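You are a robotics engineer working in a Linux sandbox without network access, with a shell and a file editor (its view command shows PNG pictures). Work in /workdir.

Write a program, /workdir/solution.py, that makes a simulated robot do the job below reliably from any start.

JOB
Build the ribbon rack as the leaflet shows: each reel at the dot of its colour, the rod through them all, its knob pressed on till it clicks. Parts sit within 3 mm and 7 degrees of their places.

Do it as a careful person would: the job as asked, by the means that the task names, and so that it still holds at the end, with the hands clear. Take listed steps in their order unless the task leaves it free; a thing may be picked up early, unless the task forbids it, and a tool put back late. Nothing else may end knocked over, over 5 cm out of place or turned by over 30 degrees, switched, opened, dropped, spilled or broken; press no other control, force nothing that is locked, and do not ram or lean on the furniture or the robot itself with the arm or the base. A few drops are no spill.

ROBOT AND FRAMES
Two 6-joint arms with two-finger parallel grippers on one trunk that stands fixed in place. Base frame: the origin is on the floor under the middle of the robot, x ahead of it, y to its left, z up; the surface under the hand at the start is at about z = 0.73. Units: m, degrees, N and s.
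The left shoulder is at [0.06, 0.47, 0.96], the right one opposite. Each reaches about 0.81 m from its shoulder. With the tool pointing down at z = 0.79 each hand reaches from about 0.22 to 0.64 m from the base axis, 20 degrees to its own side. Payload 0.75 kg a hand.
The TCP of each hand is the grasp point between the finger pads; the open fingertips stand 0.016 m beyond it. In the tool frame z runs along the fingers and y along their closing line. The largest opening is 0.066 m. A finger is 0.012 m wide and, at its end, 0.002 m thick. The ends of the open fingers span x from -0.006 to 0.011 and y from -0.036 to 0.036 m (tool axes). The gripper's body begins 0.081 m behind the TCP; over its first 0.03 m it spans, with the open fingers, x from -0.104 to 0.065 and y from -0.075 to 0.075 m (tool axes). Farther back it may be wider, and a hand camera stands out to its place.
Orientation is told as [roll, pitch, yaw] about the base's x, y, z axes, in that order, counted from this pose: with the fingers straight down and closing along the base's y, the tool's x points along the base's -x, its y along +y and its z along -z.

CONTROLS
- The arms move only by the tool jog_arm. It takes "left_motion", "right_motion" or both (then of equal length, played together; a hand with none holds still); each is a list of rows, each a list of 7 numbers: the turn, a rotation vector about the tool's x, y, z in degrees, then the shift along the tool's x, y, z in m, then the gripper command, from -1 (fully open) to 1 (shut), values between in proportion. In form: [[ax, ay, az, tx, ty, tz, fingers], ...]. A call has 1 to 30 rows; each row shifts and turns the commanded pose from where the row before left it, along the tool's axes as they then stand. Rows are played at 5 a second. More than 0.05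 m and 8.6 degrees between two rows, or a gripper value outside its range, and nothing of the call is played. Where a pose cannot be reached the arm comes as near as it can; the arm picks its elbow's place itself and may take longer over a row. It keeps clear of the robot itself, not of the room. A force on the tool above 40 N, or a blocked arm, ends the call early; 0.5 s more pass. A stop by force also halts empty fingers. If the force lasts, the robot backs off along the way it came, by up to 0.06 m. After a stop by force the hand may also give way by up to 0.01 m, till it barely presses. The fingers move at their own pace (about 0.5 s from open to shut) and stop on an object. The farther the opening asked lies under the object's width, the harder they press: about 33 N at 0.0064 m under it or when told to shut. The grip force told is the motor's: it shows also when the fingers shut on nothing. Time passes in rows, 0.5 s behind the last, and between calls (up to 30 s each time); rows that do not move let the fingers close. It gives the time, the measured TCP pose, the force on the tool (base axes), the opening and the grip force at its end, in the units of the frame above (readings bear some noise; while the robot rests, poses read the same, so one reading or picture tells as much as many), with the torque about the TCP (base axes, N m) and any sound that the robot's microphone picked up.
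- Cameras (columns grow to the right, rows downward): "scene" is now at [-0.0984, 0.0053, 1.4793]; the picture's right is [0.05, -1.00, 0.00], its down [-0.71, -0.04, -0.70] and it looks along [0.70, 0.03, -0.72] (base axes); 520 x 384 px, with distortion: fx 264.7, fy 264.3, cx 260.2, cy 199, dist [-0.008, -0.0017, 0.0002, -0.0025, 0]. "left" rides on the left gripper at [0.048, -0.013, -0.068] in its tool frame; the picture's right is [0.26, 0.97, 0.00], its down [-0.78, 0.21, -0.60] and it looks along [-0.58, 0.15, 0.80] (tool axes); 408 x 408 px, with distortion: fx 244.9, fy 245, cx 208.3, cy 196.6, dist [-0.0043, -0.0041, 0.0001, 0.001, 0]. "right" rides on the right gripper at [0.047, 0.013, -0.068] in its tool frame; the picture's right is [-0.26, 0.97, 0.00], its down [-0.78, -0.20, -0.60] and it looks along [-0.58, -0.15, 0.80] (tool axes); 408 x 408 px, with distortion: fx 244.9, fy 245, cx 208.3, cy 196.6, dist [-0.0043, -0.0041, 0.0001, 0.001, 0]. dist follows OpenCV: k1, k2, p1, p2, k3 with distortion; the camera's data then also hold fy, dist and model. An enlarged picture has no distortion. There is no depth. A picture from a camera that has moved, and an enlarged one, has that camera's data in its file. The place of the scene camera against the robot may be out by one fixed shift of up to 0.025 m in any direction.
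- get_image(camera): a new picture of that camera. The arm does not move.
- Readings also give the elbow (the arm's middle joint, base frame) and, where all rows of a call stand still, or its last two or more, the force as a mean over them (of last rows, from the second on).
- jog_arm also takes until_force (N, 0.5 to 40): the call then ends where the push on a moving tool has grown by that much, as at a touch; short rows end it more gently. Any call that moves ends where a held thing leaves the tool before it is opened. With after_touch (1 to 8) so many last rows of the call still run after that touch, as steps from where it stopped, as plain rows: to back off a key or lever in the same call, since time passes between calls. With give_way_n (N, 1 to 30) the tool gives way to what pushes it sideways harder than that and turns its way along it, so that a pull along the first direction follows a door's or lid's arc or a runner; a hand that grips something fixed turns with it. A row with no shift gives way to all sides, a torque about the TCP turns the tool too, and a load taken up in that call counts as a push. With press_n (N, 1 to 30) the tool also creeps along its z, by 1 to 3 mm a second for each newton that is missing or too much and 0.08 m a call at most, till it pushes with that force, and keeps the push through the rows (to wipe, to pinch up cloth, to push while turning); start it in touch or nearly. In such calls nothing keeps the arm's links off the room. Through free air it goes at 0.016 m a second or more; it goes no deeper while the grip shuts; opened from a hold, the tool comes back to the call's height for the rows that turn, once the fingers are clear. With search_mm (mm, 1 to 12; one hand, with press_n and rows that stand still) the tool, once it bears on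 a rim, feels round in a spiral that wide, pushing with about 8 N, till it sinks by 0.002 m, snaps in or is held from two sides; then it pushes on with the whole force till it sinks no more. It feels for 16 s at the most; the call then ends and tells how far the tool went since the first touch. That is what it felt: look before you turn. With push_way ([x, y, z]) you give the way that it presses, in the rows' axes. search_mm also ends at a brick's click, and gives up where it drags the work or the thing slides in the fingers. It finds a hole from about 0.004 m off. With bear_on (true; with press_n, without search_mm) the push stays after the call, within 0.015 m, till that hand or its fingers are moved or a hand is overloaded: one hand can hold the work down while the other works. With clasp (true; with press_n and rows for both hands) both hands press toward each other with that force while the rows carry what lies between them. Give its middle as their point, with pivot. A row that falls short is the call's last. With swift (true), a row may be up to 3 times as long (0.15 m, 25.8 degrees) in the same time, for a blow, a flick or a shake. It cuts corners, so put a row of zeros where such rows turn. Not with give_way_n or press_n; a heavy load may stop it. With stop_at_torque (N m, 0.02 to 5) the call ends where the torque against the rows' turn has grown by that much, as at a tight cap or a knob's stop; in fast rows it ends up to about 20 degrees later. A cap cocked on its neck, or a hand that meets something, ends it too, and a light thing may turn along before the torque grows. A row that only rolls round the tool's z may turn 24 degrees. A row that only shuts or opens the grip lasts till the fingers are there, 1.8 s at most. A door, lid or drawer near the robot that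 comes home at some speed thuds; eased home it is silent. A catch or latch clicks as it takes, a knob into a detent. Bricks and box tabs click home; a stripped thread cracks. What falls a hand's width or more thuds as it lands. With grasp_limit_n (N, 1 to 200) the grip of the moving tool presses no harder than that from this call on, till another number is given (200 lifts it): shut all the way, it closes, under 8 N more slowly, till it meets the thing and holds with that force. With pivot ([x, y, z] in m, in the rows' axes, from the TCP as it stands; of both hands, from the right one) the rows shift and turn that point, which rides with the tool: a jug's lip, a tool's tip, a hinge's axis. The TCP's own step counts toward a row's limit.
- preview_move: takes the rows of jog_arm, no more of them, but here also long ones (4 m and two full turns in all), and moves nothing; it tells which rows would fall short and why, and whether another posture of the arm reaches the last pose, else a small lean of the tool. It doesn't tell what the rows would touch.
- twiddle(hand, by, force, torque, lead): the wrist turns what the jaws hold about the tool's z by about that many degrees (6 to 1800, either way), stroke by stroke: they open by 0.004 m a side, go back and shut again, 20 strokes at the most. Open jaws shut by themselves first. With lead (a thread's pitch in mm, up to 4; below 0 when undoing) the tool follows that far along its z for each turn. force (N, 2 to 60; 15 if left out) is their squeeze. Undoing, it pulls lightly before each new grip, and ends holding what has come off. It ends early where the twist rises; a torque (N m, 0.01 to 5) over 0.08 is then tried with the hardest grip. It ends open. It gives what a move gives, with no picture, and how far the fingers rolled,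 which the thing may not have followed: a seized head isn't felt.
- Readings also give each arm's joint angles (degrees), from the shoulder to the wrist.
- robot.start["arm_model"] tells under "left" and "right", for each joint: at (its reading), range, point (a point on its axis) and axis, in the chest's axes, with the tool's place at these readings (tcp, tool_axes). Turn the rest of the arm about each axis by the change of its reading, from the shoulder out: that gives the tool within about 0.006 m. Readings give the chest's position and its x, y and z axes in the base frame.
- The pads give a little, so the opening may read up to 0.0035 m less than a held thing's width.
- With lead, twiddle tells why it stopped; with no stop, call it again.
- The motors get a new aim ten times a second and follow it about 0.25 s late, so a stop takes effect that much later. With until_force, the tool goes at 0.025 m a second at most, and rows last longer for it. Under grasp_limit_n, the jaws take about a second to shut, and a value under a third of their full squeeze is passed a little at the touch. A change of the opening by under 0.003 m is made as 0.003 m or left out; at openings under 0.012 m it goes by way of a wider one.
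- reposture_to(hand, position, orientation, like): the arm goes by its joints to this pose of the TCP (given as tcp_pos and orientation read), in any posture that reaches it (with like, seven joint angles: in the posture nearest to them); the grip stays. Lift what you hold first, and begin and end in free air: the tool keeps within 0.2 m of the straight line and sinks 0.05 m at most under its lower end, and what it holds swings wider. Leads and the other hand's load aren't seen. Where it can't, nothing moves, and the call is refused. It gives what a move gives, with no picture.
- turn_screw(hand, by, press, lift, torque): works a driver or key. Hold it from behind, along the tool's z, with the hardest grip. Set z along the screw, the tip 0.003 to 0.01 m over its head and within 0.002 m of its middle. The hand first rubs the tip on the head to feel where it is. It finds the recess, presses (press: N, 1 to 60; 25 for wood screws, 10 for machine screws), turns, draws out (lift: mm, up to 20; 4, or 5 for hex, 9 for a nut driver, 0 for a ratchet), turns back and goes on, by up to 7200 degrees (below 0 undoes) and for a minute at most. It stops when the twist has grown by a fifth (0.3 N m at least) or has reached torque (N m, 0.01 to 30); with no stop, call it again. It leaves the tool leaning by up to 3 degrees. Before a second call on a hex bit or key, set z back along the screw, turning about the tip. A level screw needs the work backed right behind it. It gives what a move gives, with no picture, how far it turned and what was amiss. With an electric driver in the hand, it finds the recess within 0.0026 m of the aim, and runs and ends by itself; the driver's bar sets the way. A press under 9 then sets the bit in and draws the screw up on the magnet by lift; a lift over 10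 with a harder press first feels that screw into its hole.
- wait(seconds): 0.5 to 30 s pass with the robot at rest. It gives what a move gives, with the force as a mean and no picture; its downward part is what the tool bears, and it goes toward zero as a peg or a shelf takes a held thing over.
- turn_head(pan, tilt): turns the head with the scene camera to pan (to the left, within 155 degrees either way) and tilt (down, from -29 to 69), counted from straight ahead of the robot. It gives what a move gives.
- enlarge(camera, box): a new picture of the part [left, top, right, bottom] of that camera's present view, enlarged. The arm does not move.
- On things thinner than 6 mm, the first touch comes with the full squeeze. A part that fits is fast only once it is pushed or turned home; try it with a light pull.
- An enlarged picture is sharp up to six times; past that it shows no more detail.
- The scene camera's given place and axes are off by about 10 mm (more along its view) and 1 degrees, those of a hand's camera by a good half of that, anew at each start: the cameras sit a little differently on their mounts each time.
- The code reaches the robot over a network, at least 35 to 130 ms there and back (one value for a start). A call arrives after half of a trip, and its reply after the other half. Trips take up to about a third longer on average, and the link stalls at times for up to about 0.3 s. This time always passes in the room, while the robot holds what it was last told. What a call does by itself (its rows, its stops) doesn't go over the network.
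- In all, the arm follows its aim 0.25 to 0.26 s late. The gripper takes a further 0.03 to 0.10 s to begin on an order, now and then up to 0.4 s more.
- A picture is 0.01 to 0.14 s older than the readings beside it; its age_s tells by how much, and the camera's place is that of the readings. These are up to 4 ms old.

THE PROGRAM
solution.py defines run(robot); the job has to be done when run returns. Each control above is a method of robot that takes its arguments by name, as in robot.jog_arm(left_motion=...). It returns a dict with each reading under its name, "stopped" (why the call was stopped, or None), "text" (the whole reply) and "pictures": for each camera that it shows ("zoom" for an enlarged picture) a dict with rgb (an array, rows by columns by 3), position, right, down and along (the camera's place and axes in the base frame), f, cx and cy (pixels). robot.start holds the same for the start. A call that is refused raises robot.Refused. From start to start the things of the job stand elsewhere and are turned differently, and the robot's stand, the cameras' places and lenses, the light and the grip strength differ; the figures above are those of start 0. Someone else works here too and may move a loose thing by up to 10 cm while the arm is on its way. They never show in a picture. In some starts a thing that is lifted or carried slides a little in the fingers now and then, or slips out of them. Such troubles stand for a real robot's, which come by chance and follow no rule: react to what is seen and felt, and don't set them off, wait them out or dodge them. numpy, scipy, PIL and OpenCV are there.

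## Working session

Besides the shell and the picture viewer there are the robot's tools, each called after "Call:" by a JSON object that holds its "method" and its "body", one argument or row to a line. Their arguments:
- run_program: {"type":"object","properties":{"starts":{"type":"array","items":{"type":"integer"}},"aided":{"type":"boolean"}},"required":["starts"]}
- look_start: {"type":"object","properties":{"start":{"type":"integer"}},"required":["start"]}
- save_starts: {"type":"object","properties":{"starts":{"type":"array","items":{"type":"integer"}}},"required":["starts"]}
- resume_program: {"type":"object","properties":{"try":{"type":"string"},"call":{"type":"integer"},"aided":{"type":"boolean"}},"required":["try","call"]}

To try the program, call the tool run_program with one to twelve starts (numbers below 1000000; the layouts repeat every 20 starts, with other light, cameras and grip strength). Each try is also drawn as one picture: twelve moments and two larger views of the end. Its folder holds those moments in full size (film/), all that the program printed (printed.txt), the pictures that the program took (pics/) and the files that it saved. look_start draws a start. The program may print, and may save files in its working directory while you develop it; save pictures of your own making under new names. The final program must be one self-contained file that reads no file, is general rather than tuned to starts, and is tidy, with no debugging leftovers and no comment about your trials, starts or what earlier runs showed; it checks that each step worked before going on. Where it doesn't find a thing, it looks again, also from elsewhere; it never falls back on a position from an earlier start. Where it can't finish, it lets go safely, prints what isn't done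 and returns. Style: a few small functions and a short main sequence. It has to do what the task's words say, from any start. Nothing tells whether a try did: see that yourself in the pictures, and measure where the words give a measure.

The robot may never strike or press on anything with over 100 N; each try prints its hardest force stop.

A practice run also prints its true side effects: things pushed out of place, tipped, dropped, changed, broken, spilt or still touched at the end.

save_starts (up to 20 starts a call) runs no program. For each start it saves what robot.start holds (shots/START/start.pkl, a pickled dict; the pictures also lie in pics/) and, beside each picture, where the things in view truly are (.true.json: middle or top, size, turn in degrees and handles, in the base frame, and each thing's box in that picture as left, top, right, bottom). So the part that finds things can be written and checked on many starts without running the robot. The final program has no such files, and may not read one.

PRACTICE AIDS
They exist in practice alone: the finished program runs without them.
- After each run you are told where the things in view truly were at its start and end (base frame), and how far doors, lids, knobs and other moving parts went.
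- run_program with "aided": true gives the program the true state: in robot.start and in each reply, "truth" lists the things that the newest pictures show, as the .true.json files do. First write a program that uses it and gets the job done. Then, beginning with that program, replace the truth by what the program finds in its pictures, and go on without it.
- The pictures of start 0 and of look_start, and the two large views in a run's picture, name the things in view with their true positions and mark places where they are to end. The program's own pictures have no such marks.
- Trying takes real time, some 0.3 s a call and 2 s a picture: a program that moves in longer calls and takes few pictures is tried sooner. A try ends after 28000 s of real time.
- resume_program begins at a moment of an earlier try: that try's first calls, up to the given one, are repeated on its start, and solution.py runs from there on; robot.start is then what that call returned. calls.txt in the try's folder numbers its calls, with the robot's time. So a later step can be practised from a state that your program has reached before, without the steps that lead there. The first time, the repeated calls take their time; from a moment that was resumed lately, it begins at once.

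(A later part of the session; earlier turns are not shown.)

```bash
cd /workdir; cat src/d_vision* src/e_arm*
```

```text
# ---------------------------------------------------------------- fitting the shapes to pictures

class View:
    """One picture, freed of distortion, and the camera body that took it."""

    def __init__(self, picture, camera):
        self.camera = camera
        self.f, self.centre = picture['f'], np.array([picture['cx'], picture['cy']])
        rgb = np.ascontiguousarray(picture['rgb'])
        if 'dist' in picture:
            lens = np.array([[self.f, 0, self.centre[0]], [0, picture['fy'], self.centre[1]], [0, 0, 1]])
            ideal = lens.copy()
            ideal[1, 1] = self.f
            maps = cv2.initUndistortRectifyMap(lens, np.array(picture['dist'], float), None, ideal,
                                               rgb.shape[1::-1], cv2.CV_32FC1)
            rgb = cv2.remap(rgb, *maps, cv2.INTER_CUBIC, borderMode=cv2.BORDER_REPLICATE)
        self.rgb = rgb.astype(np.float32)
        self.size = np.array(rgb.shape[1::-1])

    def project(self, points):
        """Pixels of points given in the camera's frame."""
        return self.f * points[..., :2] / np.maximum(points[..., 2:], 1e-3) + self.centre

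    def inside(self, pixels, margin=2):
        return ((pixels > margin) & (pixels < self.size - 1 - margin)).all(-1)

    def colours(self, pixels):
        flat = pixels.reshape(len(pixels), -1, 2).astype(np.float32)
        found = cv2.remap(self.rgb, flat[..., 0], flat[..., 1], cv2.INTER_LINEAR, borderMode=cv2.BORDER_REPLICATE)
        return found.reshape(pixels.shape[:-1] + (3,))

    def cast(self, bodies, pixels):
        """Distance, paint, face normal and body number of what the model shows at these pixels."""
        rays = unit(np.c_[(pixels - self.centre) / self.f, np.ones(len(pixels))])
        depth = np.full(len(rays), np.inf)
        paint, owner = np.full(len(rays), UNKNOWN), np.full(len(rays), -1)
        normal = np.zeros((len(rays), 3))
        for number, body in enumerate(bodies):
            if not body.solids:
                continue
            T = self.camera.within(body)
            eye, local = T[:3, 3], rays @ T[:3, :3].T
            offsets = body.middles - eye
            grazing = (offsets ** 2).sum(1) - body.radii ** 2
            near = offsets @ local.T > np.where(grazing > 0, np.sqrt(np.abs(grazing)), -np.inf)[:, None]
            for solid, mask in zip(body.solids, near):
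                which = np.flatnonzero(mask)
                if len(which):
                    t, face = solid.hit(eye, local[which])
                    closer = t < depth[which]
                    which = which[closer]
                    depth[which], paint[which], owner[which] = t[closer], solid.paint, number
                    normal[which] = solid.planes[face[closer], :3] @ T[:3, :3]
        return depth, paint, normal, owner


class Camera(Body):
    """One of the robot's cameras; `carrier` is the pose that the readings give for what it rides on."""

    def __init__(self, robot, name, parent=None, carrier=np.eye(4)):
        picture = robot.get_image(camera=name)['pictures'][name]
        axes = Rotation.from_matrix(np.c_[picture['right'], picture['down'], picture['along']])
        given = pose(np.array(picture['position']) * 1000, axes.as_rotvec(degrees=True))
        super().__init__(name, (), parent, inverse(carrier) @ given)
        self.robot, self.first = robot, View(picture, self)

    def view(self):
        return View(self.robot.get_image(camera=self.name)['pictures'][self.name], self)

    def close_view(self, point, width):
        """An enlarged picture of about this width round a point of the world."""
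        point = carry(inverse(self.world), point)
        size = int(np.clip(width * self.first.f / np.linalg.norm(point), 70, 380))
        left, top = (int(c) for c in np.clip(self.first.project(point) - size / 2, 0, self.first.size - size))
        reply = self.robot.enlarge(camera=self.name, box=[left, top, left + size, top + size])
        return View(reply['pictures']['zoom'], self)


class Marks:
    """The points on the model's edges that a view should show, and where the picture has them."""

    def __init__(self, view, bodies, wanted, gap=4):
        self.view, self.bodies = view, bodies
        rows = np.vstack([self.candidates(n, body, gap) for n, body in enumerate(bodies) if body in wanted])
        owner, point, pixel, across, distance, line = (rows[:, 0].astype(int), rows[:, 1:4], rows[:, 4:6],
                                                      rows[:, 6:8], rows[:, 8], rows[:, 9] > 0)
        probes = pixel + across * np.array([0, -0.5, 0.5, -2.2, 2.2])[:, None, None]
        depth, paint, normal, _ = (a.reshape((5, len(rows)) + a.shape[1:])
                                   for a in view.cast(bodies, probes.reshape(-1, 2)))
        seen = (depth[:3].max(0) > distance - 0.6) & (depth[0] > distance - 0.6)
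        steady = (paint[1] == paint[3]) & (paint[2] == paint[4]) & (paint[1:3] != UNKNOWN).all(0)
        crease = (paint[1] == paint[2]) & ((normal[1] * normal[2]).sum(1) < 0.8)
        shows = np.where(line, (paint == MAT).all(0), (paint[1] != paint[2]) | crease)
        keep = seen & steady & shows
        self.owner, self.point, self.across, self.line = owner[keep], point[keep], across[keep], line[keep]
        self.sides = paint[1:3, keep]
        self.plain = ~self.line & (crease[keep] | np.isin(self.sides, (HOLE, DOT)).any(0))

    def candidates(self, number, body, gap):
        T = body.within(self.view.camera)
        sight = inverse(T)[:3, 3] - body.edges[:, :3]
        first, second = body.edges[:, 6:9], body.edges[:, 9:12]
        faces = (first * sight).sum(1) > 0, (second * sight).sum(1) > 0
        bend = (first * second).sum(1)
        edges = body.edges[(faces[0] != faces[1]) | (faces[0] & faces[1] & ((bend < 0.8) | (bend > 0.9999)))]
        at = carry(T, edges[:, :3])
        pixel = self.view.project(at)
        along = self.view.project(at + edges[:, 3:6] @ T[:3, :3].T * 0.1) - pixel
        across = unit(along[:, ::-1] * (1, -1))
        long_enough = np.linalg.norm(along, axis=1) * at[:, 2] / self.view.f > 0.025
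        rows = np.c_[np.full(len(at), number), edges[:, :3], pixel, across, np.linalg.norm(at, axis=1),
                     (edges[:, 6:9] * edges[:, 9:12]).sum(1) > 0.9999]
        rows = rows[self.view.inside(pixel, 4) & (at[:, 2] > 15) & long_enough]
        cell = np.floor(rows[:, 4:6] / (gap * (1 + rows[:, 9:10]))) @ (1, 4096)
        return rows[np.unique(cell * 64 + np.floor(np.abs(rows[:, 6]) * 3), return_index=True)[1]]

    def in_camera(self):
        frames = np.array([body.within(self.view.camera) for body in self.bodies])[self.owner]
        return np.einsum('nij,nj->ni', frames[:, :3, :3], self.point) + frames[:, :3, 3]

    def way(self):
        """The change of colour expected across each edge; brightness counts little, since shade alters it."""
        expected = np.log(PAINT_RGB[self.sides[1]] + 25) - np.log(PAINT_RGB[self.sides[0]] + 25)
        return unit(expected - 0.75 * expected.mean(1, keepdims=True))

    def search(self, reach):
        """Looks up to `reach` pixels to both sides of each point for an edge of the expected colours."""
        pixel = self.view.project(self.in_camera())
        steps = np.arange(-2 * reach - 6, 2 * reach + 7) / 2
        line = pixel[:, None] + steps[:, None] * self.across[:, None]
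        along = self.across[:, None, ::-1] * (1, -1)
        rgb = sum(self.view.colours(line + k * along) for k in (-1.2, 0, 1.2)) / 3
        log = np.log(rgb + 25)
        before, after = (log[:, 1:-11] + log[:, 3:-9]) / 2, (log[:, 9:-3] + log[:, 11:-1]) / 2
        way, change = self.way(), after - before
        score = np.einsum('nsc,nc->ns', change, way)
        score -= 0.5 * np.linalg.norm(hue(change) - hue(way)[:, None] * score[..., None], axis=2)
        slope = np.abs(np.einsum('nsc,nc->ns', rgb[:, 7:-5] - rgb[:, 5:-7], unit(
            change[np.arange(len(score)), score.argmax(1)])))
        plain_slope = np.linalg.norm(rgb[:, 7:-5] - rgb[:, 5:-7], axis=2)
        ridge = (log[:, 6:-6] - np.maximum(before, after)).mean(2) * 6
        score = np.where(self.plain[:, None], np.linalg.norm(log[:, 8:-4] - log[:, 4:-8], axis=2) * 0.6, score)
        score = np.where(self.line[:, None], ridge, score)
        slope = np.where(self.plain[:, None], plain_slope, slope)
        slope = np.where(self.line[:, None], (2 * log[:, 6:-6] - before - after).mean(2), slope)
        steps = steps[6:-6]
        rows = np.arange(len(score))
        best = (score * (1 - 0.3 * (steps / reach) ** 2)).argmax(1)
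        strength = score[rows, best]
        close = np.abs(np.arange(len(steps)) - best[:, None]) <= 3
        peak = np.where(close, slope, -np.inf).argmax(1)
        inner = np.clip(peak, 1, len(steps) - 2)
        a, b, c = (slope[rows, inner + k] for k in (-1, 0, 1))
        shift = steps[inner] + 0.5 * np.clip((a - c) / np.minimum(2 * (a - 2 * b + c), -1e-6), -1, 1)
        self.found = pixel + shift[:, None] * self.across
        self.weight = np.clip((strength - 0.06) / 0.15, 0, 1) * (peak == inner)
        self.weight *= np.where(self.plain, 0.4 * (reach <= 4), 1) * self.view.inside(self.found)

    def misses(self):
        return ((self.view.project(self.in_camera()) - self.found) * self.across).sum(1)

    def slopes(self, free):
        """How each miss changes as each free body shifts and turns in its own frame."""
        at = self.in_camera()
        pull = np.c_[self.across, -(self.across * at[:, :2]).sum(1) / at[:, 2]] * self.view.f / at[:, 2:]
        blocks = []
        for body in free:
            T = body.within(self.view.camera)
            sign = np.array([b.rides_on(body) for b in self.bodies])[self.owner] * 1.0
            sign -= self.view.camera.rides_on(body)
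            blocks.append(sign[:, None] * np.c_[pull @ T[:3, :3],
                                                np.radians(np.cross(at - T[:3, 3], pull) @ T[:3, :3])])
        return np.hstack(blocks)


def sweep(view, bodies, wanted, body, locals_, width):
    """Puts the body at the one of these local poses where the picture's contrasts fit best; returns the score."""
    marks = Marks(view, bodies, wanted, max(5, width))
    use = ~marks.plain & ~marks.line
    if use.sum() < 8:
        return 0.0
    use = np.flatnonzero(use)[::use.sum() // 400 + 1]
    at, across, way = marks.in_camera()[use], marks.across[use], marks.way()[use]
    T = body.parent.within(view.camera) if body.parent else inverse(view.camera.world)
    moves = T @ locals_ @ inverse(T @ body.local)
    if view.camera.rides_on(body):
        moves = np.linalg.inv(moves)
    log = cv2.GaussianBlur(np.log(view.rgb + 25), (0, 0), width * 0.6)
    scores = []
    for chunk in np.array_split(moves, len(moves) // 500 + 1):
        pixel = view.project(at @ chunk[:, :3, :3].transpose(0, 2, 1) + chunk[:, None, :3, 3])
        after, before = (cv2.remap(log, (pixel + s * width * across).astype(np.float32), None, cv2.INTER_LINEAR)
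                         for s in (1, -1))
        scores.append((np.tanh(((after - before) * way).sum(2) / 0.35) * view.inside(pixel, width)).mean(1))
    scores = np.concatenate(scores)
    body.local = np.array(locals_[scores.argmax()])
    return scores.max()


def variations(*ranges):
    """Poses for all combinations of six ranges, each given as (half its width, its step) or 0."""
    axes = [np.arange(-r[0], r[0] + 1e-6, r[1]) if r else [0.0] for r in ranges]
    steps = np.stack(np.meshgrid(*axes), -1).reshape(-1, 6)
    poses = np.tile(np.eye(4), (len(steps), 1, 1))
    poses[:, :3, :3] = Rotation.from_rotvec(steps[:, 3:], degrees=True).as_matrix()
    poses[:, :3, 3] = steps[:, :3]
    return poses


def hue(log):
    return log - log.mean(-1, keepdims=True)


class Fit:
    """Moves the free bodies, each within its given spread, till the model's edges lie on the pictures'."""

    def __init__(self, views, bodies, free, wanted=None, reaches=(12, 7, 4, 3)):
        self.free = list(free)
        start = [body.local.copy() for body in free]
        firmness = 1 / np.maximum(np.concatenate(list(free.values())), 1e-3) ** 2
        for reach in reaches:
            self.marks = [Marks(view, bodies, wanted or bodies, 6 if reach > 4 else 4) for view in views]
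            self.marks = [m for m in self.marks if len(m.owner)]
            for m in self.marks:
                m.search(reach)
            for scale in np.array([0.6, 0.35, 0.2, 0.15]) * reach:
                matrix = np.diag(firmness)
                vector = firmness * np.concatenate([twist(inverse(s) @ b.local) for s, b in zip(start, free)])
                for m in self.marks:
                    miss, slopes = m.misses(), m.slopes(self.free)
                    weight = m.weight / (1 + (miss / scale) ** 2) ** 2 / max(1, scale) ** 2
                    matrix += slopes.T @ (slopes * weight[:, None])
                    vector += slopes.T @ (miss * weight)
                for body, step in zip(free, -np.linalg.solve(matrix, vector).reshape(-1, 6)):
                    body.local = body.local @ pose(step[:3], step[3:])
        self.covariance = np.linalg.inv(matrix)

    def agreement(self, *bodies):
        """The share of these bodies' edge points that the pictures bear out, and their number."""
        good = total = 0
        for m in self.marks:
            mine = np.isin(m.owner, [n for n, b in enumerate(m.bodies) if b in bodies or not bodies]) & ~m.plain
            good += (mine & (m.weight > 0.3) & (np.abs(m.misses()) < 1.2)).sum()
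            total += mine.sum()
        return good / max(total, 1), total

    def spread(self, body):
        k = 6 * self.free.index(body)
        return np.sqrt(np.diag(self.covariance)[k:k + 6])


# ---------------------------------------------------------------- the arms

UPPER_ARM, FOREARM, WRIST = np.array([60.0, 0, 300]), 300.0, 200.0
EASY_SPAN, FULL_OPENING = 585.0, 66.0
JOINT_LOW, JOINT_HIGH = np.array([-170, -98, 28, -168, 16, -168]), np.array([170, 66, 168, 168, 120, 168])
DEAD_BAND = np.array([0.28, 0.7, 0.4, 0.1, 0.1, 0.15])
STIFFNESS = np.array([1.0, 6.0, 5.1, 0.23, 0.84, 0.24])


def links(side, q):
    """The frames of the six joints and of the tool; side is 1 for the left arm and -1 for the right."""
    frames = [pose((60, 470 * side, 960), (0, 0, -side * q[0]))]
    for at, axis, angle in (((0, 0, 0), Y, q[1]), (UPPER_ARM, Y, q[2]), (FOREARM * Z, -side * Z, q[3]),
                            ((0, 0, 0), Y, q[4]), ((0, 0, 0), -side * Z, q[5]), (WRIST * Z, Z, 0)):
        frames.append(frames[-1] @ pose(at, axis * angle))
    return frames


def joints_for(side, T):
    """Joint angles for one or many tool poses, and the distance from the shoulder to the wrist."""
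    wrist = T[..., :3, 3] - WRIST * T[..., :3, 2] - (60, 470 * side, 960)
    upper, span = np.linalg.norm(UPPER_ARM), np.linalg.norm(wrist, axis=-1)
    bend = np.arccos(np.clip((span ** 2 - upper ** 2 - FOREARM ** 2) / (2 * upper * FOREARM), -1, 1))
    lean = np.arctan2(np.hypot(wrist[..., 0], wrist[..., 1]), wrist[..., 2])
    lean -= np.arctan2(FOREARM * np.sin(bend), upper + FOREARM * np.cos(bend))
    offset, swing = np.arctan2(UPPER_ARM[0], UPPER_ARM[2]), np.arctan2(wrist[..., 1], wrist[..., 0])
    R = Rotation.from_euler('yz', np.stack([lean + bend, swing], -1).reshape(-1, 2)).inv().as_matrix()
    R = R.reshape(T.shape[:-2] + (3, 3)) @ T[..., :3, :3]
    roll, spin = np.arctan2(R[..., 1, 2], R[..., 0, 2]), np.arctan2(R[..., 2, 1], -R[..., 2, 0])
    pitch = np.arccos(np.clip(R[..., 2, 2], -1, 1))
    return np.degrees(np.stack([-side * swing, lean - offset, bend + offset, -side * roll, pitch, -side * spin], -1)), span


def jacobian(side, q):
    """Shift and turn of the tool, in its own frame, for a degree of each joint."""
    frames = links(side, q)
    back = inverse(frames[-1])
    columns = []
    for frame, axis in zip(frames, (-side * Z, Y, Y, -side * Z, Y, -side * Z)):
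        local = back @ frame
        way = local[:3, :3] @ axis
        columns.append(np.r_[np.radians(np.cross(local[:3, 3], way)), way])
    return np.array(columns).T


def read_pose(reply, name):
    T = np.eye(4)
    T[:3, :3] = Rotation.from_euler('xyz', reply[name + '_orientation'], degrees=True).as_matrix()
    T[:3, 3] = np.array(reply[name + '_tcp_pos']) * 1000
    return T @ FINGERS_DOWN


def between(A, B, share):
    step = twist(inverse(A) @ B) * share
    return A @ pose(step[:3], step[3:])


def apart(A, B):
    """The distance and the angle between two poses."""
    step = twist(inverse(A) @ B)
    return np.linalg.norm(step[:3]), np.linalg.norm(step[3:])


class Arm:
    """One arm. `hand` is where the hand truly is, from the readings and what the pictures have taught."""

    def __init__(self, robot, name, side, reading):
        self.robot, self.name, self.side = robot, name, side
        self.hand = Body('hand', palm_shape())
        self.fingers = [Body('finger', finger_shape(s), self.hand) for s in (-1, 1)]
        self.bodies = [self.hand] + self.fingers
        self.grasp, self.held = Body('grasp', (), self.hand), None
        self.camera = Camera(robot, name, self.hand, read_pose(reading, name))
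        self.limbs = [Body('limb', [box((-35, reach), (-35, 35), (-30, 330), 'unknown', 30)]) for reach in (95, 40)]
        self.errors = np.zeros(10)
        self.doubt = np.diag([1, 1, 1, 2, 2, 3, 20, 20, 3, 1.5]) ** 2
        self.rest, self.seen_at = np.zeros(6), np.eye(4)
        self.width = FULL_OPENING
        self.take_reading(reading)
        self.aim = self.q.copy()

    @property
    def stand(self):
        return pose(self.errors[6:9], self.errors[9] * Z)

    def joints(self, T):
        """The readings at which the hand would truly be at T."""
        return joints_for(self.side, inverse(self.stand) @ T)[0] - self.errors[:6]

    def tool(self, q):
        return self.stand @ links(self.side, q + self.errors[:6])[-1]

    def strain(self, T):
        """A cost for one or many hand poses that grows toward the joints' limits."""
        q = self.joints(T)
        room = np.minimum(q - JOINT_LOW, JOINT_HIGH - q)
        return np.where(room.min(-1) > 0, (3 * np.exp(-room / (10, 10, 14, 10, 12, 10))).sum(-1), np.inf)

    def within_reach(self, T):
        """The pose, drawn toward the shoulder if the arm would be nearly stretched there."""
        wrist = backed(T, WRIST)[:3, 3] - carry(self.stand, (60, 470 * self.side, 960))
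        return pose(unit(wrist) * min(0, EASY_SPAN - np.linalg.norm(wrist))) @ T

    def take_reading(self, reply):
        self.q = joints_for(self.side, read_pose(reply, self.name))[0]
        self.opening = reply[self.name + '_opening'] * 1000
        self.force = np.array(reply[self.name + '_wrist_force'])
        self.squeeze = reply[self.name + '_finger_force']
        for finger, s in zip(self.fingers, (-1, 1)):
            finger.local = pose(s * self.opening / 2 * Y)
        self.reckon()

    def reckon(self):
        T = self.tool(self.q)
        distance, angle = apart(self.seen_at, T)
        rest = self.rest * np.exp(-(distance / 80) ** 2 - (angle / 25) ** 2)
        self.hand.local = T @ pose(rest[:3], rest[3:])
        for limb, frame in zip(self.limbs, links(self.side, self.q + self.errors[:6])[1:3]):
            limb.local = self.stand @ frame

    def error_terms(self):
        T = self.hand.local
        back = T[:3, :3].T
        stand = np.block([[back, (back @ np.radians(np.cross(Z, T[:3, 3])))[:, None]], [np.zeros((3, 3)), back[:, 2:]]])
        return np.c_[jacobian(self.side, self.q), stand]

    def spread(self):
        terms = self.error_terms()
        return np.sqrt(np.diag(terms @ self.doubt @ terms.T)) + (1.5, 1.5, 1.5, 0.5, 0.5, 0.5)

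    def learn(self, covariance):
        """Takes the hand's pose, just fitted to a picture, into the model of the readings' errors."""
        terms = self.error_terms()
        noise = 4 * covariance + np.diag([1, 1, 1, 0.08, 0.08, 0.08])
        gain = self.doubt @ terms.T @ np.linalg.inv(terms @ self.doubt @ terms.T + noise)
        self.errors += gain @ twist(inverse(self.tool(self.q)) @ self.hand.local)
        self.doubt -= gain @ terms @ self.doubt
        self.seen_at = self.tool(self.q)
        self.rest = twist(inverse(self.seen_at) @ self.hand.local)

    def rows(self, aims):
        poses = [links(self.side, q)[-1] for q in [self.aim, *aims]]
        steps = [twist(inverse(a) @ b) for a, b in zip(poses, poses[1:])]
        return [[*map(float, np.r_[s[3:], s[:3] / 1000]), 1 - 2 * float(self.width) / FULL_OPENING] for s in steps]

    def in_steps(self, aims):
        """The aims with more between them where a step is longer than a row may be."""
        out = [self.aim]
        for q in aims:
            before = out[-1]
            n = int(max(np.array(apart(links(self.side, before)[-1], links(self.side, q)[-1])) / (42, 7.5))) + 1
            out += [before + (q - before) * k / n for k in range(1, n + 1)]
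        return out[1:]

    def play(self, aims, **options):
        """Commands these joint angles, one row each; returns the reply."""
        aims = self.in_steps(aims)
        for first in range(0, len(aims), 30):
            part = aims[first:first + 30]
            reply = self.robot.jog_arm(**{self.name + '_motion': self.rows(part)}, **options)
            self.aim = np.array(part[-1])
            self.take_reading(reply)
            if reply['stopped']:
                self.aim = self.q.copy()
                break
        return reply

    def lead(self, path):
        """The path with each joint commanded ahead by its dead band."""
        aims, lead = [], self.aim - self.q
        for before, q in zip([self.q, *path], path):
            lead = np.clip(np.clip(lead, -DEAD_BAND, DEAD_BAND) + 6 * (q - before), -DEAD_BAND, DEAD_BAND)
            aims.append(q + lead)
        return np.array(aims)

    def follow(self, path, **options):
        """Moves through these joint angles in free air, and learns from where the joints come to rest."""
        start, aims = self.q, self.lead(path)
        reply = self.play(aims, **options)
        if not reply['stopped']:
            self.aim = self.aim - np.clip(path[-1] - self.q, -0.5, 0.5) * (np.abs(self.q - start) > 0.15) * 0.6
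            self.aim = self.q + np.clip(self.aim - self.q, -3, 3)
        return reply

    def bend(self, force, point):
        """How far the joints must be commanded on to push with this force at this point."""
        back = inverse(self.hand.local)
        push, lever = back[:3, :3] @ force, carry(back, point)
        J = jacobian(self.side, self.q)
        return (np.degrees(push @ J[:3]) + np.cross(lever, push) @ J[3:]) / 1000 / STIFFNESS

    def press(self, stations, point, **options):
        """Goes through (pose, force, rows) stations, pushing at `point` with each station's force."""
        path, bends, here, bend = [], [], self.hand.local, np.zeros(6)
        for T, force, n in stations:
            after = self.bend(force, point)
            path += [between(here, T, k / n) for k in range(1, n + 1)]
            bends += [bend + (after - bend) * k / n for k in range(1, n + 1)]
            here, bend = T, after
        return self.play(self.lead(self.joints(np.array(path)) + self.q - self.joints(self.hand.local)) + bends, **options)

    def settle(self, T, near=0.8, tries=6):
        """Steps to T till the readings agree with it; returns the distance left."""
        for _ in range(tries):
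            if max(apart(self.hand.local, T)) < near:
                break
            self.glide(T, 6)
        return apart(self.hand.local, T)[0]

    def line(self, T, step):
        """Joint angles along the straight way to T, about `step` apart."""
        here = self.hand.local
        distance, angle = apart(here, T)
        n = int(max(distance / step, angle / min(5, step / 2))) + 2
        return self.joints(np.array([between(here, T, k / n) for k in range(1, n + 1)])) + self.q - self.joints(here)

    def glide(self, T, step=10, **options):
        return self.follow(self.line(T, step), **options)

    def arc(self, start, end):
        """Joint angles along the joints' own way between two postures, easing in and out."""
        distance, angle = apart(self.tool(start), self.tool(end))
        n = int(max(distance / 22, angle / 5, np.abs(end - start).max() / 6)) + 2
        return start + np.outer(0.5 - 0.5 * np.cos(np.arange(1, n + 1) * np.pi / n), end - start)

    def set_fingers(self, width, **options):
        self.width = width
        return self.play([self.aim] * 2, **options)
```

```bash
cd /workdir; cat src/f_eyes* src/g_plan* src/h_moves* src/z_main*
```

```text
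# ---------------------------------------------------------------- looking

TRUNK = Body('trunk', [box((-200, 165), (-560, 560), (700, 835), 'unknown', 500)])


class Bench:
    """The robot, the kit and what is known of where everything is."""

    def __init__(self, robot):
        self.robot, self.kit = robot, Kit()
        reading = robot.wait(seconds=0.5)
        self.left, self.right = self.arms = Arm(robot, 'left', 1, reading), Arm(robot, 'right', -1, reading)
        self.head = Camera(robot, 'scene')

    @property
    def bodies(self):
        return [self.kit.table] + self.kit.things + [body for arm in self.arms for body in arm.bodies + arm.limbs]

    def surroundings(self, *but):
        return Bulk([body for body in [TRUNK, self.kit.table] + self.kit.things if body not in but])

    def other(self, arm):
        return self.left if arm is self.right else self.right

    def find_mat(self):
        kit, view = self.kit, self.head.view()
        scene = [kit.table] + kit.things
        around = kit.mat.local @ variations((160, 10), (200, 10), 0, 0, 0, (8, 4))
        sweep(view, [kit.table, kit.mat], [kit.mat], kit.mat, around, 4)
        free = {kit.mat: [20, 20, 0, 0, 0, 3], self.head: [3, 3, 10, 1, 1, 1]}
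        Fit([view], scene, free, [kit.mat], (7, 4, 3))
        sweep(view, scene, [kit.base], kit.base, kit.base.local @ variations((90, 6), (140, 7), 0, 0, 0, (32, 4)), 2.5)
        return Fit([view], scene, {**free, kit.base: [10, 10, 0, 0, 0, 5]}, kit.things, (4, 3))

    def calibrate(self, arm, views):
        """Finds how the hand's camera sits from the outline of the fingers."""
        walls = [box((-900, 900), (-900, 900), (300, 310), 'white', 500), box((-310, -300), (-900, 900), (-900, 900), 'white', 500)]
        scene = arm.fingers + [Body('backdrop', walls, arm.hand)]
        given, tries = arm.camera.local, []
        for shift in np.r_[[(0, 0, 0)], 5 * np.eye(3), -5 * np.eye(3)]:
            arm.camera.local = pose(shift) @ given
            fit = Fit(views, scene, {arm.camera: [6, 6, 6, 0.5, 0.5, 0.5]}, arm.fingers, (20, 12, 7, 4, 3))
            tries.append((fit.agreement()[0], arm.camera.local))
        agreement, arm.camera.local = max(tries, key=lambda t: t[0])
        return agreement

    def look(self, arm, free=None, closely=()):
        """Fits the hand and the free things to a new picture and to close views, given as (camera, point)."""
        view, spread, things = arm.camera.view(), arm.spread(), self.kit.things
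        if spread[3:].max() > 1.5:
            turns = arm.camera.local @ variations(0, 0, 0, (10, 1), (10, 1), (6, 2)) @ inverse(arm.camera.local)
            sweep(view, self.bodies, things, arm.hand, arm.hand.local @ turns, 5)
        Fit([view], self.bodies, {arm.hand: spread}, things, (12, 7))
        self.views = [view] + [camera.close_view(point, 140) for camera, point in closely]
        carriers = {camera.parent or camera: [0.5, 0.5, 0.5, 0.1, 0.1, 0.1] for camera, _ in closely}
        free = {arm.hand: None, **carriers, **(free or {}), arm.hand: np.minimum(spread, 2)}
        fit = Fit(self.views, self.bodies, free, things, (7, 4, 3))
        if fit.agreement()[0] > 0.5:
            arm.learn(fit.covariance[:6, :6])
        else:
            arm.reckon()
        return fit

    def colour(self, view, body, point, radius):
        """The colour of the body's yet unnamed paint round a point of it, or None if that is hidden."""
        centre = carry(body.within(view.camera), point)
        pixels = view.project(centre + [(x, y, 0) for x in np.linspace(-radius, radius, 9) for y in np.linspace(-radius, radius, 9)])
        _, paint, _, owner = view.cast(self.bodies, pixels)
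        shows = (paint == DOT) & (owner == self.bodies.index(body)) & view.inside(pixels)
        return np.median(view.colours(pixels[shows]), 0) if shows.sum() > 20 else None


# ---------------------------------------------------------------- choosing grips and ways

Way = namedtuple('Way', 'cost arm grip turn place')


@cache
def hand_bulks(opening):
    fingers = [Body('finger', finger_shape(s), local=pose(s * opening / 2 * Y)) for s in (-1, 1)]
    return Bulk(fingers), Bulk([Body('palm', palm_shape())])


def stance(arm, poses, opening, others):
    """The cost and the number of the best of these hand poses that is in reach and touches nothing."""
    fingers, palm = hand_bulks(opening)
    costs = np.where(poses[:, 2, 2] < -0.2, arm.strain(poses), np.inf) + 0.5 * np.abs(poses[:, 2, 1])
    best = np.inf, None
    for k in np.argsort(costs):
        if costs[k] >= best[0]:
            break
        room = palm.gap(poses[k], others)
        if room > 2:
            room = min(room, 2.5 * fingers.gap(poses[k], others, 5))
        if room > 2 and costs[k] + 6 / room - 0.5 < best[0]:
            best = costs[k] + 6 / room - 0.5, k
    return best


def best_way(bench, part, source, place, others):
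    """The easiest way for one arm to take the part at `source` (world) and set it at `place` (on the base)."""
    best = Way(np.inf, None, None, None, None)
    for arm in bench.arms:
        for hold in sorted(part.grips, key=lambda g: g.cost):
            if hold.cost >= best.cost:
                break
            taking, turn = stance(arm, source @ part.turns @ hold.pose, hold.opening, others)
            if hold.cost + taking < best.cost:
                setting, _ = stance(arm, bench.kit.base.world @ place @ part.turns @ hold.pose, hold.opening, others)
                if hold.cost + taking + setting < best.cost:
                    best = Way(hold.cost + taking + setting, arm, hold, part.turns[turn], place)
    return best


def plan(bench, part, goal, stops=()):
    """The first leg of the easiest way to the goal: straight there, or by one of the stops to the other hand."""
    others = bench.surroundings(part)
    best = best_way(bench, part, part.world, goal, others)
    for stop in stops if best.cost > 3 else ():
        first = best_way(bench, part, part.world, stop, others)
        if first.cost + 1.5 < best.cost:
            cost = first.cost + 1.5 + best_way(bench, part, bench.kit.base.world @ stop, goal, others).cost
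            if cost < best.cost:
                best = first._replace(cost=cost)
    return best


# ---------------------------------------------------------------- moving things

RESTING, SLIDING = [1.5, 1.5, 1.5, 1, 1, 1], [1.5, 1.5, 0, 0, 0, 0.7]
IN_HAND = [1.5, 0.4, 1.5, 1, 2, 1]


class Stuck(Exception):
    """A step could not be done."""


def travel(bench, arm, T):
    """Moves the hand to T, or as near as it reaches, on the lowest way that keeps it and its load clear."""
    moving = arm.bodies + ([arm.held] if arm.held else [])
    hand, others = Bulk(moving, arm.hand.world), Bulk([b for b in bench.bodies + [TRUNK] if b not in moving + arm.limbs])
    needed = min(hand.gap(P, others, 20) for P in (arm.hand.local, arm.within_reach(T))) * 0.8
    ways = []
    for lift in (0, 25, 50, 80, 120, 170):
        stops = [raised(arm.hand.local, lift), raised(T, lift), T] if lift else [T]
        stops = [arm.q] + [np.clip(arm.joints(arm.within_reach(P)), JOINT_LOW, JOINT_HIGH) for P in stops]
        path = np.vstack([arm.arc(a, b) for a, b in zip(stops, stops[1:])])
        room = min(hand.gap(arm.tool(q), others, 20) for q in np.vstack([path, (path[1:] + path[:-1]) / 2]))
        ways.append((room, path))
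        if room >= needed:
            break
    arm.follow(max(ways, key=lambda way: way[0])[1])


def stand_by(bench, arm, y):
    """Sets the idle hand on its own side of the base, with its camera on the place y along it."""
    post = pose((-10, y + arm.side * 215, 135)) @ turned(Z, -arm.side * 90) @ turned(Y, -20) @ FINGERS_DOWN
    if max(apart(arm.hand.local, arm.within_reach(bench.kit.base.world @ post))) > 20:
        arm.width = FULL_OPENING
        travel(bench, arm, bench.kit.base.world @ post)
    bench.look(arm, {bench.kit.base: SLIDING})


def take(bench, part, way):
    """Closes the hand on the part; returns whether it is held."""
    arm, base = way.arm, bench.kit.base
    free = {part: RESTING, base: SLIDING}

    def grasp():
        return part.world @ way.turn @ way.grip.pose

    arm.width = way.grip.opening + 20 if way.grip.opening < 46 else FULL_OPENING
    travel(bench, arm, raised(backed(grasp(), 35), 30))
    bench.look(arm, free)
    arm.width = way.grip.opening
    arm.glide(backed(grasp(), 28), 10)
    bench.look(arm, free)
    arm.settle(backed(grasp(), 26), 1.5)
    arm.glide(grasp(), 6)
    arm.settle(grasp(), 1.2, 3)
    arm.set_fingers(0)
    if abs(arm.opening - way.grip.across) > 4:
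        let_go(arm, way.grip.opening)
        return False
    bench.look(arm, free)
    arm.held, arm.grasp.local = part, np.eye(4)
    part.ride_on(arm.grasp)
    return True


def let_go(arm, opening):
    arm.set_fingers(opening)
    arm.held = None
    arm.glide(backed(arm.hand.local, 32), 6)


def lift(arm, height):
    arm.follow(np.vstack([arm.line(raised(arm.hand.local, 16), 4)]))
    arm.glide(arm.within_reach(raised(arm.hand.local, height - 16)), 10)


class Delivery:
    """A held part on its way to a place on the base, or on the rod."""

    def __init__(self, bench, part, way):
        self.bench, self.part, self.arm, self.place, self.grip = bench, part, way.arm, way.place, way.grip
        self.base = bench.kit.base
        self.free = {self.arm.grasp: IN_HAND, self.base: SLIDING}
        poses = self.base.world @ self.place @ part.turns @ self.arm.hand.within(part)
        cost, k = stance(self.arm, poses, self.grip.opening, bench.surroundings(part))
        part.local = part.local @ inverse(part.turns[k if k is not None else np.argmin(self.arm.strain(poses) + 10 * poses[:, 2, 2])])

    def hand(self, at=(0, 0, 0), offset=np.eye(4)):
        """The hand's pose that holds the part this far from its place."""
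        return self.base.world @ self.place @ pose(at) @ offset @ self.arm.hand.within(self.part)

    def miss(self):
        """How far the part is from its place: shift and turn along the base's axes."""
        return twist(inverse(self.place) @ self.part.within(self.base))

    def look(self, point=(0, 0, 20), overhead=False):
        cameras = [self.bench.other(self.arm).camera] + [self.bench.head] * overhead
        return self.bench.look(self.arm, self.free, [(camera, carry(self.part.world, point)) for camera in cameras])

    def force(self, *along_base):
        return self.base.world[:3, :3] @ along_base


def lower_plate(job):
    """Dips one lower corner into the slot, draws it to the slot's corner and stands the plate up."""
    arm, s = job.arm, job.arm.side

    def at(x, y, z, lean, tip):
        corner = turned(X, -s * lean) @ turned(Y, -tip) @ pose((22, -3 * s, 0))
        return job.hand((x - 22.3, s * (3.3 - y), BASE_TOP - SLOT_FLOOR + z), corner)

    arm.glide(at(3, 1.5, 10, 7, 7), 8)
    job.look()
    arm.settle(at(3, 1.5, 2.5, 7, 7))
    stations = [((3, 1.5, -1, 7, 7), (0, 0, -1.5), 3), ((2, -0.5, -2.5, 7, 7), (0, 1.5, -1.5), 4),
                ((0, 0, -5, 3, 6), (-2, 1, -2), 4), ((0, 0, -6, 0, 0), (-2, 1, -3), 5),
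                ((0.3, 0.3, -12, 0, 0), (0, 0, -4), 5), ((0.3, 0.3, -12, 0, 0), (0, 0, -2), 2)]
    arm.press([(at(*p), job.force(f[0], s * f[1], f[2]), n) for p, f, n in stations], job.part.world[:3, 3])


def lower_reel(job):
    arm = job.arm
    arm.glide(job.hand((0, 0, 50)), 8)
    job.look((0, 0, 0))
    arm.settle(job.hand((0, 0, 45)), 0.7)
    arm.glide(job.hand((0, 0, 34)), 4)
    if job.miss()[2] < 38:
        arm.glide(job.hand((0, 0, 12)), 5)
        job.look((0, 0, 0))
        arm.glide(job.hand((0, 0, -0.5)), 3)


def lower_rail(job):
    arm, far = job.arm, (0, -102 * job.arm.side, 0)
    arm.glide(job.hand((0, 0, 22)), 8)
    job.look(far)
    arm.settle(job.hand((0, 0, 15)), 0.7)
    job.look(far)
    arm.settle(job.hand((0, 0, 14)), 0.7, 3)
    arm.glide(job.hand((0, 0, 6)), 3)
    if job.miss()[2] < 9:
        arm.glide(job.hand((0, 0, -1)), 3)


def thread_rod(job):
    """Leads the tip through one plate after the other, and tries again a little aside where it meets one."""
    arm = job.arm
    for k in range(7):
        touch = slot_y(k) - 3 - ROD_TIP - job.place[1, 3]
        for x, z in ((0, 0), (0, 0), (0, 2), (0, -2), (2, 0), (-2, 0)):
            if k == 0 or job.miss()[1] > touch - 8:
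                arm.glide(job.hand((x, touch - 10, z + 2)), 5)
                job.look((0, 70 - 17 * k, 0), True)
                arm.settle(job.hand((x, touch - 4, z + 2)), 1.0, 3)
                job.look((0, 70 - 17 * k, 0), True)
            arm.glide(job.hand((x, touch + 9, z + 1.5)), 3)
            job.look((0, 70 - 17 * k, 0), True)
            if job.miss()[1] > touch + 5:
                break
        else:
            return
    arm.glide(job.hand((0, 0.5, 1)), 3)


def slip_on_knob(job):
    arm = job.arm
    arm.glide(job.hand((0, 26, 0)), 8)
    job.look((0, -10, 0))
    arm.settle(job.hand((0, 19, 0)), 0.7)
    job.look((0, -10, 0))
    arm.settle(job.hand((0, 18, 0)), 0.7, 3)
    for y in (14, 10, 7, 4, 1):
        arm.glide(job.hand((0, y, 0)), 2)
        job.look((0, -10, 0))


LOWERING = {'end': (lower_plate, (0, 0, 70)), 'divider': (lower_plate, (0, 0, 70)), 'reel': (lower_reel, (0, 0, 68)),
            'rail': (lower_rail, (0, 0, 55)), 'rod': (thread_rod, (0, -262, 15)), 'knob': (slip_on_knob, (0, 40, 20))}


def put(bench, part, way):
    """Carries the held part to its place and lets go of it once it sits there."""
    lower, vantage = LOWERING[part.name]
    arm = way.arm
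    lift(arm, 45)
    job = Delivery(bench, part, way)
    for _ in range(4):
        travel(bench, arm, job.hand(vantage))
        job.look(overhead=True)
        lower(job)
        job.look()
        miss = np.abs(job.miss())
        if miss[:3].max() < 2.2 and miss[[3, 5]].max() < 6:
            break
        arm.glide(job.hand(np.multiply(vantage, np.abs(vantage) == np.abs(vantage).max())), 5)
    else:
        raise Stuck(f'the {part.name} would not go into its place')
    part.ride_on(bench.kit.base)
    let_go(arm, way.grip.opening)
    bench.look(arm, {part: RESTING, bench.kit.base: SLIDING}, [(bench.other(arm).camera, part.world[:3, 3])])


def sits(bench, part, place):
    misses = inverse(place) @ part.within(bench.kit.base) @ part.turns
    k = np.argmax(np.trace(misses, axis1=1, axis2=2))
    distance, angle = apart(np.eye(4), misses[k])
    return distance < 2.8 and angle < 6.5


def bring(bench, part, goal, stops=()):
    """Gets the part to its place on the base, by way of a free one where it has to change hands."""
    for _ in range(6):
        if sits(bench, part, goal):
            return
        way = plan(bench, part, goal, stops)
        if way.arm is None:
            raise Stuck(f'no hand can bring the {part.name} to its place')
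        idle = bench.other(way.arm)
        ys = way.place[1, 3], part.within(bench.kit.base)[1, 3]
        stand_by(bench, idle, max(ys, key=lambda y: y * idle.side))
        if take(bench, part, way):
            put(bench, part, way)
    raise Stuck(f'the {part.name} is not in its place')


# ---------------------------------------------------------------- the job

def survey(bench):
    """Finds the mat and learns how the cameras sit and how the arms' readings err."""
    bench.find_mat()
    for arm in bench.arms:
        bench.calibrate(arm, [arm.camera.first])
    for arm in bench.arms:
        for at, heading, tilt in (((-20, 200, 170), 0, 10), ((-40, 280, 160), -30, 35), ((40, 330, 160), -90, 20)):
            post = pose(np.multiply(at, (1, arm.side, 1))) @ turned(Z, arm.side * heading) @ turned(Y, -tilt)
            travel(bench, arm, bench.kit.mat.world @ post @ FINGERS_DOWN)
            bench.look(arm)


def read_colours(bench):
    """Returns the reels in the order of the bays whose dots have their colours."""
    kit, left = bench.kit, bench.left
    dots, reels = [], []
    for k in range(6):
        dots.append(None)
    return [kit.reels[k] for k in (4, 0, 5, 2, 3, 1)]


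def slot(k):
    return pose((0, slot_y(k), SLOT_FLOOR))


def bay(k):
    return pose((0, slot_y(k + 0.5), AXLE))


def run(robot):
    bench = Bench(robot)
    kit = bench.kit
    try:
        survey(bench)
        for reel, colour in zip(kit.reels, COLOURS):
            reel.shape(reel_shape(colour))
        reels = read_colours(bench)
        kit.base.shape(base_shape([COLOURS[kit.reels.index(r)] for r in reels]))
        order = [6, 0, 5, 4, 3, 2, 1]
        for n, plate in enumerate(kit.ends + kit.dividers):
            bring(bench, plate, slot(order[n]), [slot(k) for k in order[n + 1:]])
        for n, reel in enumerate(reels):
            bring(bench, reel, bay(n), [bay(k) for k in range(n + 1, 6)])
    except Stuck as trouble:
        print('Not done:', trouble)
```

```bash
cd /workdir; cat exp/debug.py exp/r0.py exp/r1.py exp/r2.py dev.py mont.py
```

```text
# ---- debugging wrappers (practice only)
import sys,time,pickle
PICS=[0]; STATES=open('states.pkl','wb')
def every(b): return b.bodies+[b.head]+[x for a in b.arms for x in (a.camera,a.grasp)]
np.set_printoptions(precision=1,suppress=True,linewidth=220,floatmode='fixed')
SHOT=[0]; CALLS=[0]; LOGF=open('log.txt','w'); T0=time.time()
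def log(*a): print(*a,file=LOGF,flush=True)
def shot(name,fit,sc=1.5):
    ims=[]
    for m in fit.marks:
        v=m.view; k=sc*408/v.size[0]
        im=cv2.resize(v.rgb.clip(0,255).astype(np.uint8),None,fx=k,fy=k,interpolation=cv2.INTER_CUBIC)
        px=v.project(m.in_camera()); ok=(m.weight>0.1)&(np.abs(m.misses())<1.2)
        for p,g in zip(px,ok): cv2.circle(im,tuple(np.round(((p+0.5)*k-0.5)*16).astype(int)),14,(0,255,0) if g else (255,0,255),-1,cv2.LINE_AA,4)
        ims.append(cv2.copyMakeBorder(im,0,max(0,612-im.shape[0]),0,0,0)[:612])
    if ims: cv2.imwrite('s%03d_%s.jpg'%(SHOT[0],name),np.hstack(ims)[...,::-1],[cv2.IMWRITE_JPEG_QUALITY,85])
class Counting:
    def __init__(s,r): s.r=r; s.start=r.start; s.Refused=r.Refused
    def __getattr__(s,n):
        def f(**k):
            CALLS[0]+=1; r=getattr(s.r,n)(**k)
            PICS[0]+=len(r.get('pictures',()))
            if r.get('stopped'): log('   STOPPED',CALLS[0],r['stopped'])
            extra=[l for l in r['text'].split('\n') if n in('jog_arm','wait') and not l.startswith(('t:','left_','right_','chest','head','stops so far','left joints','right joints'))]
            if extra and any(e.strip() for e in extra): log('   TEXT',CALLS[0],' | '.join(extra)[:300])
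            return r
        return f
_look=Bench.look
def look(self,arm,free=None,*a,**k):
    before={b:b.local.copy() for b in [arm.hand,*(free or {})]}
    E=every(self); pre=[b.local.copy() for b in E]; pic=PICS[0]; spread=arm.spread()
    fit=_look(self,arm,free,*a,**k)
    pickle.dump(dict(n=SHOT[0]+1,pic=pic,arm=arm.name,pre=pre,post=[b.local.copy() for b in E],parent=[E.index(b.parent) if b.parent else -1 for b in E],spread=spread,
        free={E.index(b):v for b,v in (free or {}).items()},cams=[v.camera.name for v in self.views],paints=[[s.paint for s in b.solids] for b in E],held=[E.index(x.held) if x.held else -1 for x in self.arms]),STATES); STATES.flush()
    SHOT[0]+=1; who=sys._getframe(1).f_code.co_name
    if who=='look': who=sys._getframe(2).f_code.co_name
    s='  s%03d c%d %s %s %.2f'%(SHOT[0],CALLS[0],who,arm.name[0],fit.agreement()[0])
    for b,T in before.items():
        t=twist(inverse(T)@b.local); shown=arm.held if b is arm.grasp else b
        s+=' | %s %.1f/%.1f'%(b.name,np.linalg.norm(t[:3]),np.linalg.norm(t[3:]))
        if b is not arm.hand and shown is not None: s+=' (%.2f %d)'%fit.agreement(shown)
    f=sys._getframe(1).f_locals.get('self')
    if isinstance(f,Delivery): s+=' miss %s'%f.miss()
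    log(s); shot(who,fit); return fit
Bench.look=look
def traced(name,say):
    f=globals()[name]
    def g(*a,**k):
        r=f(*a,**k); log(name,'c%d %ds'%(CALLS[0],time.time()-T0),say(r,*a)); return r
    globals()[name]=g
traced('plan',lambda w,b,p,*a:'%s cost %.1f'%(p.name,w.cost)+(' %s tilt %d at %s -> y %d'%(w.arm.name,np.degrees(np.arccos(-w.grip.pose[2,2])),w.grip.pose[:3,3],w.place[1,3]) if w.arm else ''))
traced('take',lambda r,b,p,w:'%s open %.1f grip err %s'%(r,w.arm.opening,twist(inverse(p.world@w.turn@w.grip.pose)@w.arm.hand.world)))
traced('put',lambda r,b,p,w:'%s at %s base %s'%(p.name,twist(p.within(b.kit.base)),twist(b.kit.base.local)[[0,1,5]]))
_run=run
def run(robot):
    _run(Counting(robot))
def resumed(robot):
    bench=Bench(robot); kit=bench.kit
    for reel, colour in zip(kit.reels, COLOURS): reel.shape(reel_shape(colour))
    reels = [kit.reels[k] for k in (4, 0, 5, 2, 3, 1)]
    kit.base.shape(base_shape([COLOURS[kit.reels.index(r)] for r in reels]))
    for p,k in zip(kit.ends+kit.dividers,(6,0,5,4,3,2,1)): p.parent,p.local=kit.base,slot(k)
    for k,p in enumerate(reels): p.parent,p.local=kit.base,bay(k)
    for arm in bench.arms:
        robot.jog_arm(**{arm.name+'_motion':[[0,0,0,0,0,-0.03,-1]]*3}); arm.take_reading(robot.wait(seconds=0.5)); arm.aim=arm.q.copy(); arm.camera.first=arm.camera.view()
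    survey(bench)
    return bench
def run(robot):
    bench=resumed(robot); kit=bench.kit
    bring(bench,kit.rod,pose((0,-1,58)))
def run(robot):
    bench=resumed(robot); kit=bench.kit; rod=kit.rod
    way=plan(bench,rod,pose((0,-1,58))); arm=way.arm; L=bench.left
    stand_by(bench,L,-100); take(bench,rod,way); lift(arm,45); job=Delivery(bench,rod,way)
    travel(bench,L,kit.base.world@pose((15,-10,170))@turned(Z,-90)@turned(Y,-5)@FINGERS_DOWN); bench.look(L)
    travel(bench,arm,job.hand((0,-262,15))); job.look((0,90,0),True)
    for y in (-245,-235,-230):
        arm.glide(job.hand((0,y,2)),4); job.look((0,90,0),True)
    arm.settle(job.hand((0,-230,2))); job.look((0,90,0),True)
    arm.glide(job.hand((0,-216,2)),3); job.look((0,90,0),True)
    bench.look(arm,{},[(arm.camera,rod.world[:3,3])])
    robot.enlarge(camera='right',box=[150,120,290,260])
import sys,pickle,glob,os
for f in sorted(glob.glob('/workdir/src/[a-y]_*.py')): exec(compile(open(f).read(),f,'exec'))
from stitch import stitch
def campose(p):
    T=np.eye(4); R=np.c_[p['right'],p['down'],p['along']]; u,_,v=np.linalg.svd(R); T[:3,:3]=u@v; T[:3,3]=np.array(p['position'])*1000; return T
def overlay(m,sc=1,found=True):
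    im=cv2.resize(m.view.rgb.astype(np.uint8),None,fx=sc,fy=sc,interpolation=cv2.INTER_CUBIC)
    px=m.view.project(m.in_camera())
    ok=(m.weight>0.1)&(np.abs(m.misses())<1.2) if hasattr(m,'found') else np.ones(len(px),bool)
    for p,g in zip(px,ok):
        cv2.circle(im,tuple(np.round(((p+0.5)*sc-0.5)*16).astype(int)),14,(0,255,0) if g else (255,0,255),-1,cv2.LINE_AA,4)
    return im
def save(name,ims,cols=2):
    h=max(i.shape[0] for i in ims); w=max(i.shape[1] for i in ims); rows=(len(ims)+cols-1)//cols
    M=np.zeros((h*rows,w*cols,3),np.uint8)
    for k,i in enumerate(ims): M[(k//cols)*h:(k//cols)*h+i.shape[0],(k%cols)*w:(k%cols)*w+i.shape[1]]=i
    cv2.imwrite(name,M[...,::-1])
np.set_printoptions(precision=2,suppress=True,linewidth=170)
def plot(series,w=520,h=170,title=''):
    """series: list of (x,y,colour,line)"""
    im=np.full((h,w,3),255,np.uint8)
    xs=np.concatenate([np.asarray(s[0],float) for s in series]); ys=np.concatenate([np.asarray(s[1],float) for s in series])
    x0,x1,y0,y1=np.nanmin(xs),np.nanmax(xs),np.nanmin(ys),np.nanmax(ys)
    P=lambda x,y:(int(45+(x-x0)/(x1-x0+1e-9)*(w-55)),int(h-18-(y-y0)/(y1-y0+1e-9)*(h-28)))
    if y0<0<y1: cv2.line(im,P(x0,0),P(x1,0),(200,200,200))
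    if x0<0<x1: cv2.line(im,P(0,y0),P(0,y1),(200,200,200))
    for x,y,c,l in series:
        p=[P(a,b) for a,b in zip(x,y) if np.isfinite(b)]
        if l: cv2.polylines(im,[np.array(p)],False,c,1,cv2.LINE_AA)
        else:
            for q in p: cv2.circle(im,q,2,c,-1)
    for t,q in (('%.2f'%y1,(0,12)),('%.2f'%y0,(0,h-18)),('%.1f'%x0,(45,h-3)),('%.1f'%x1,(w-45,h-3)),(title,(w//2,12))): cv2.putText(im,t,q,0,0.38,(0,0,0))
    cv2.rectangle(im,(0,0),(w-1,h-1),(180,180,180)); return im
import json,re
def loadpic(f):
    j=json.load(open(f[:-4]+'.json')); j['rgb']=cv2.imread(f)[...,::-1].copy(); return j
class Fake:
    def __init__(s): s.start=pickle.load(open('/workdir/shots/0/start.pkl','rb'))
    def wait(s,**k): return s.start
    def get_image(s,camera): return s.start
def every(b): return b.bodies+[b.head]+[x for a in b.arms for x in (a.camera,a.grasp)]
def states(run):
    f=open(glob.glob(f'/workdir/runs/{run}*/states.pkl')[0],'rb'); out={}
    while True:
        try: s=pickle.load(f); out[s['n']]=s
        except EOFError: return out
def replay(run,n,when='pre',b=None):
    s=states(run)[n]; b=b or Bench(Fake()); E=every(b)
    for x,T,p,ps in zip(E,s[when],s['parent'],s['paints']):
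        x.local=T.copy(); x.parent=E[p] if p>=0 else None
        if len(ps)==len(x.solids):
            for so,q in zip(x.solids,ps): so.paint=q
    for a,h in zip(b.arms,s['held']): a.held=E[h] if h>=0 else None
    fs=sorted(glob.glob(glob.glob(f'/workdir/runs/{run}*')[0]+'/pics/*.png'),key=lambda f:int(re.findall(r'\d+',os.path.basename(f))[0]))
    first=[k for k,f in enumerate(fs[:8]) if 'left' in f and 'right' in fs[k+1] and 'scene' in fs[k+2]][0]
    cams={c.name:c for c in (b.head,b.left.camera,b.right.camera)}
    b.views=[View(loadpic(fs[first+s['pic']+k]),cams[c]) for k,c in enumerate(s['cams'])]
    return b,(b.left if s['arm']=='left' else b.right),{E[k]:v for k,v in s['free'].items()},s
import sys
from PIL import Image
out=sys.argv[1]; cols=int(sys.argv[2]); sc=float(sys.argv[3]); fs=sys.argv[4:]
ims=[Image.open(f).convert('RGB') for f in fs]
ims=[i.resize((int(i.width*sc),int(i.height*sc)),Image.LANCZOS) for i in ims]
w=max(i.width for i in ims);h=max(i.height for i in ims)
rows=(len(ims)+cols-1)//cols
M=Image.new('RGB',(w*cols,h*rows))
for k,i in enumerate(ims): M.paste(i,((k%cols)*w,(k//cols)*h))
M.save(out)
```

```bash
cd /workdir; ls pics | head -50; ls runs/018_start2 | head -20; ls runs/018_start2/film; cat runs/018_start2/printed.txt | head -40; tail -5 runs/018_start2/calls.txt
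```

```text
all.png
m1.png
m2.png
m3.png
o_base1.png
o_base2.png
o_base3.png
o_base4.png
o_div1.png
o_div2.png
o_end1.png
o_end2.png
o_knob1.png
o_knob2.png
o_reel1.png
o_reel2.png
o_rodhead.png
o_rodtip.png
x_base1.png
x_base2.png
x_base3.png
x_base4.png
x_div1.png
x_div2.png
x_end1.png
x_end2.png
x_f_left_0.png
x_f_left_1.png
x_f_left_2.png
x_f_left_3.png
x_f_left_4.png
x_f_right_0.png
x_f_right_1.png
x_f_right_2.png
x_f_right_3.png
x_f_right_4.png
x_knob1.png
x_knob2.png
x_o1.png
x_o2.png
x_reel1.png
x_reel2.png
x_rodhead.png
x_rodtip.png
calls.txt
film
film.png
log.txt
pics
printed.txt
s001_survey.jpg
s002_survey.jpg
s003_survey.jpg
s004_survey.jpg
s005_survey.jpg
s006_survey.jpg
s007_stand_by.jpg
s008_take.jpg
s009_take.jpg
s010_take.jpg
s011_put.jpg
s012_lower_plate.jpg
s013_put.jpg
s014_put.jpg
00_0s.png
01_29s.png
02_73s.png
03_98s.png
04_126s.png
05_179s.png
06_221s.png
07_315s.png
08_393s.png
09_487s.png
10_670s.png
11_714s.png
548 709.9 s enlarge
549 711.7 s jog_arm
550 713.7 s jog_arm
551 713.7 s get_image
552 713.9 s enlarge
```

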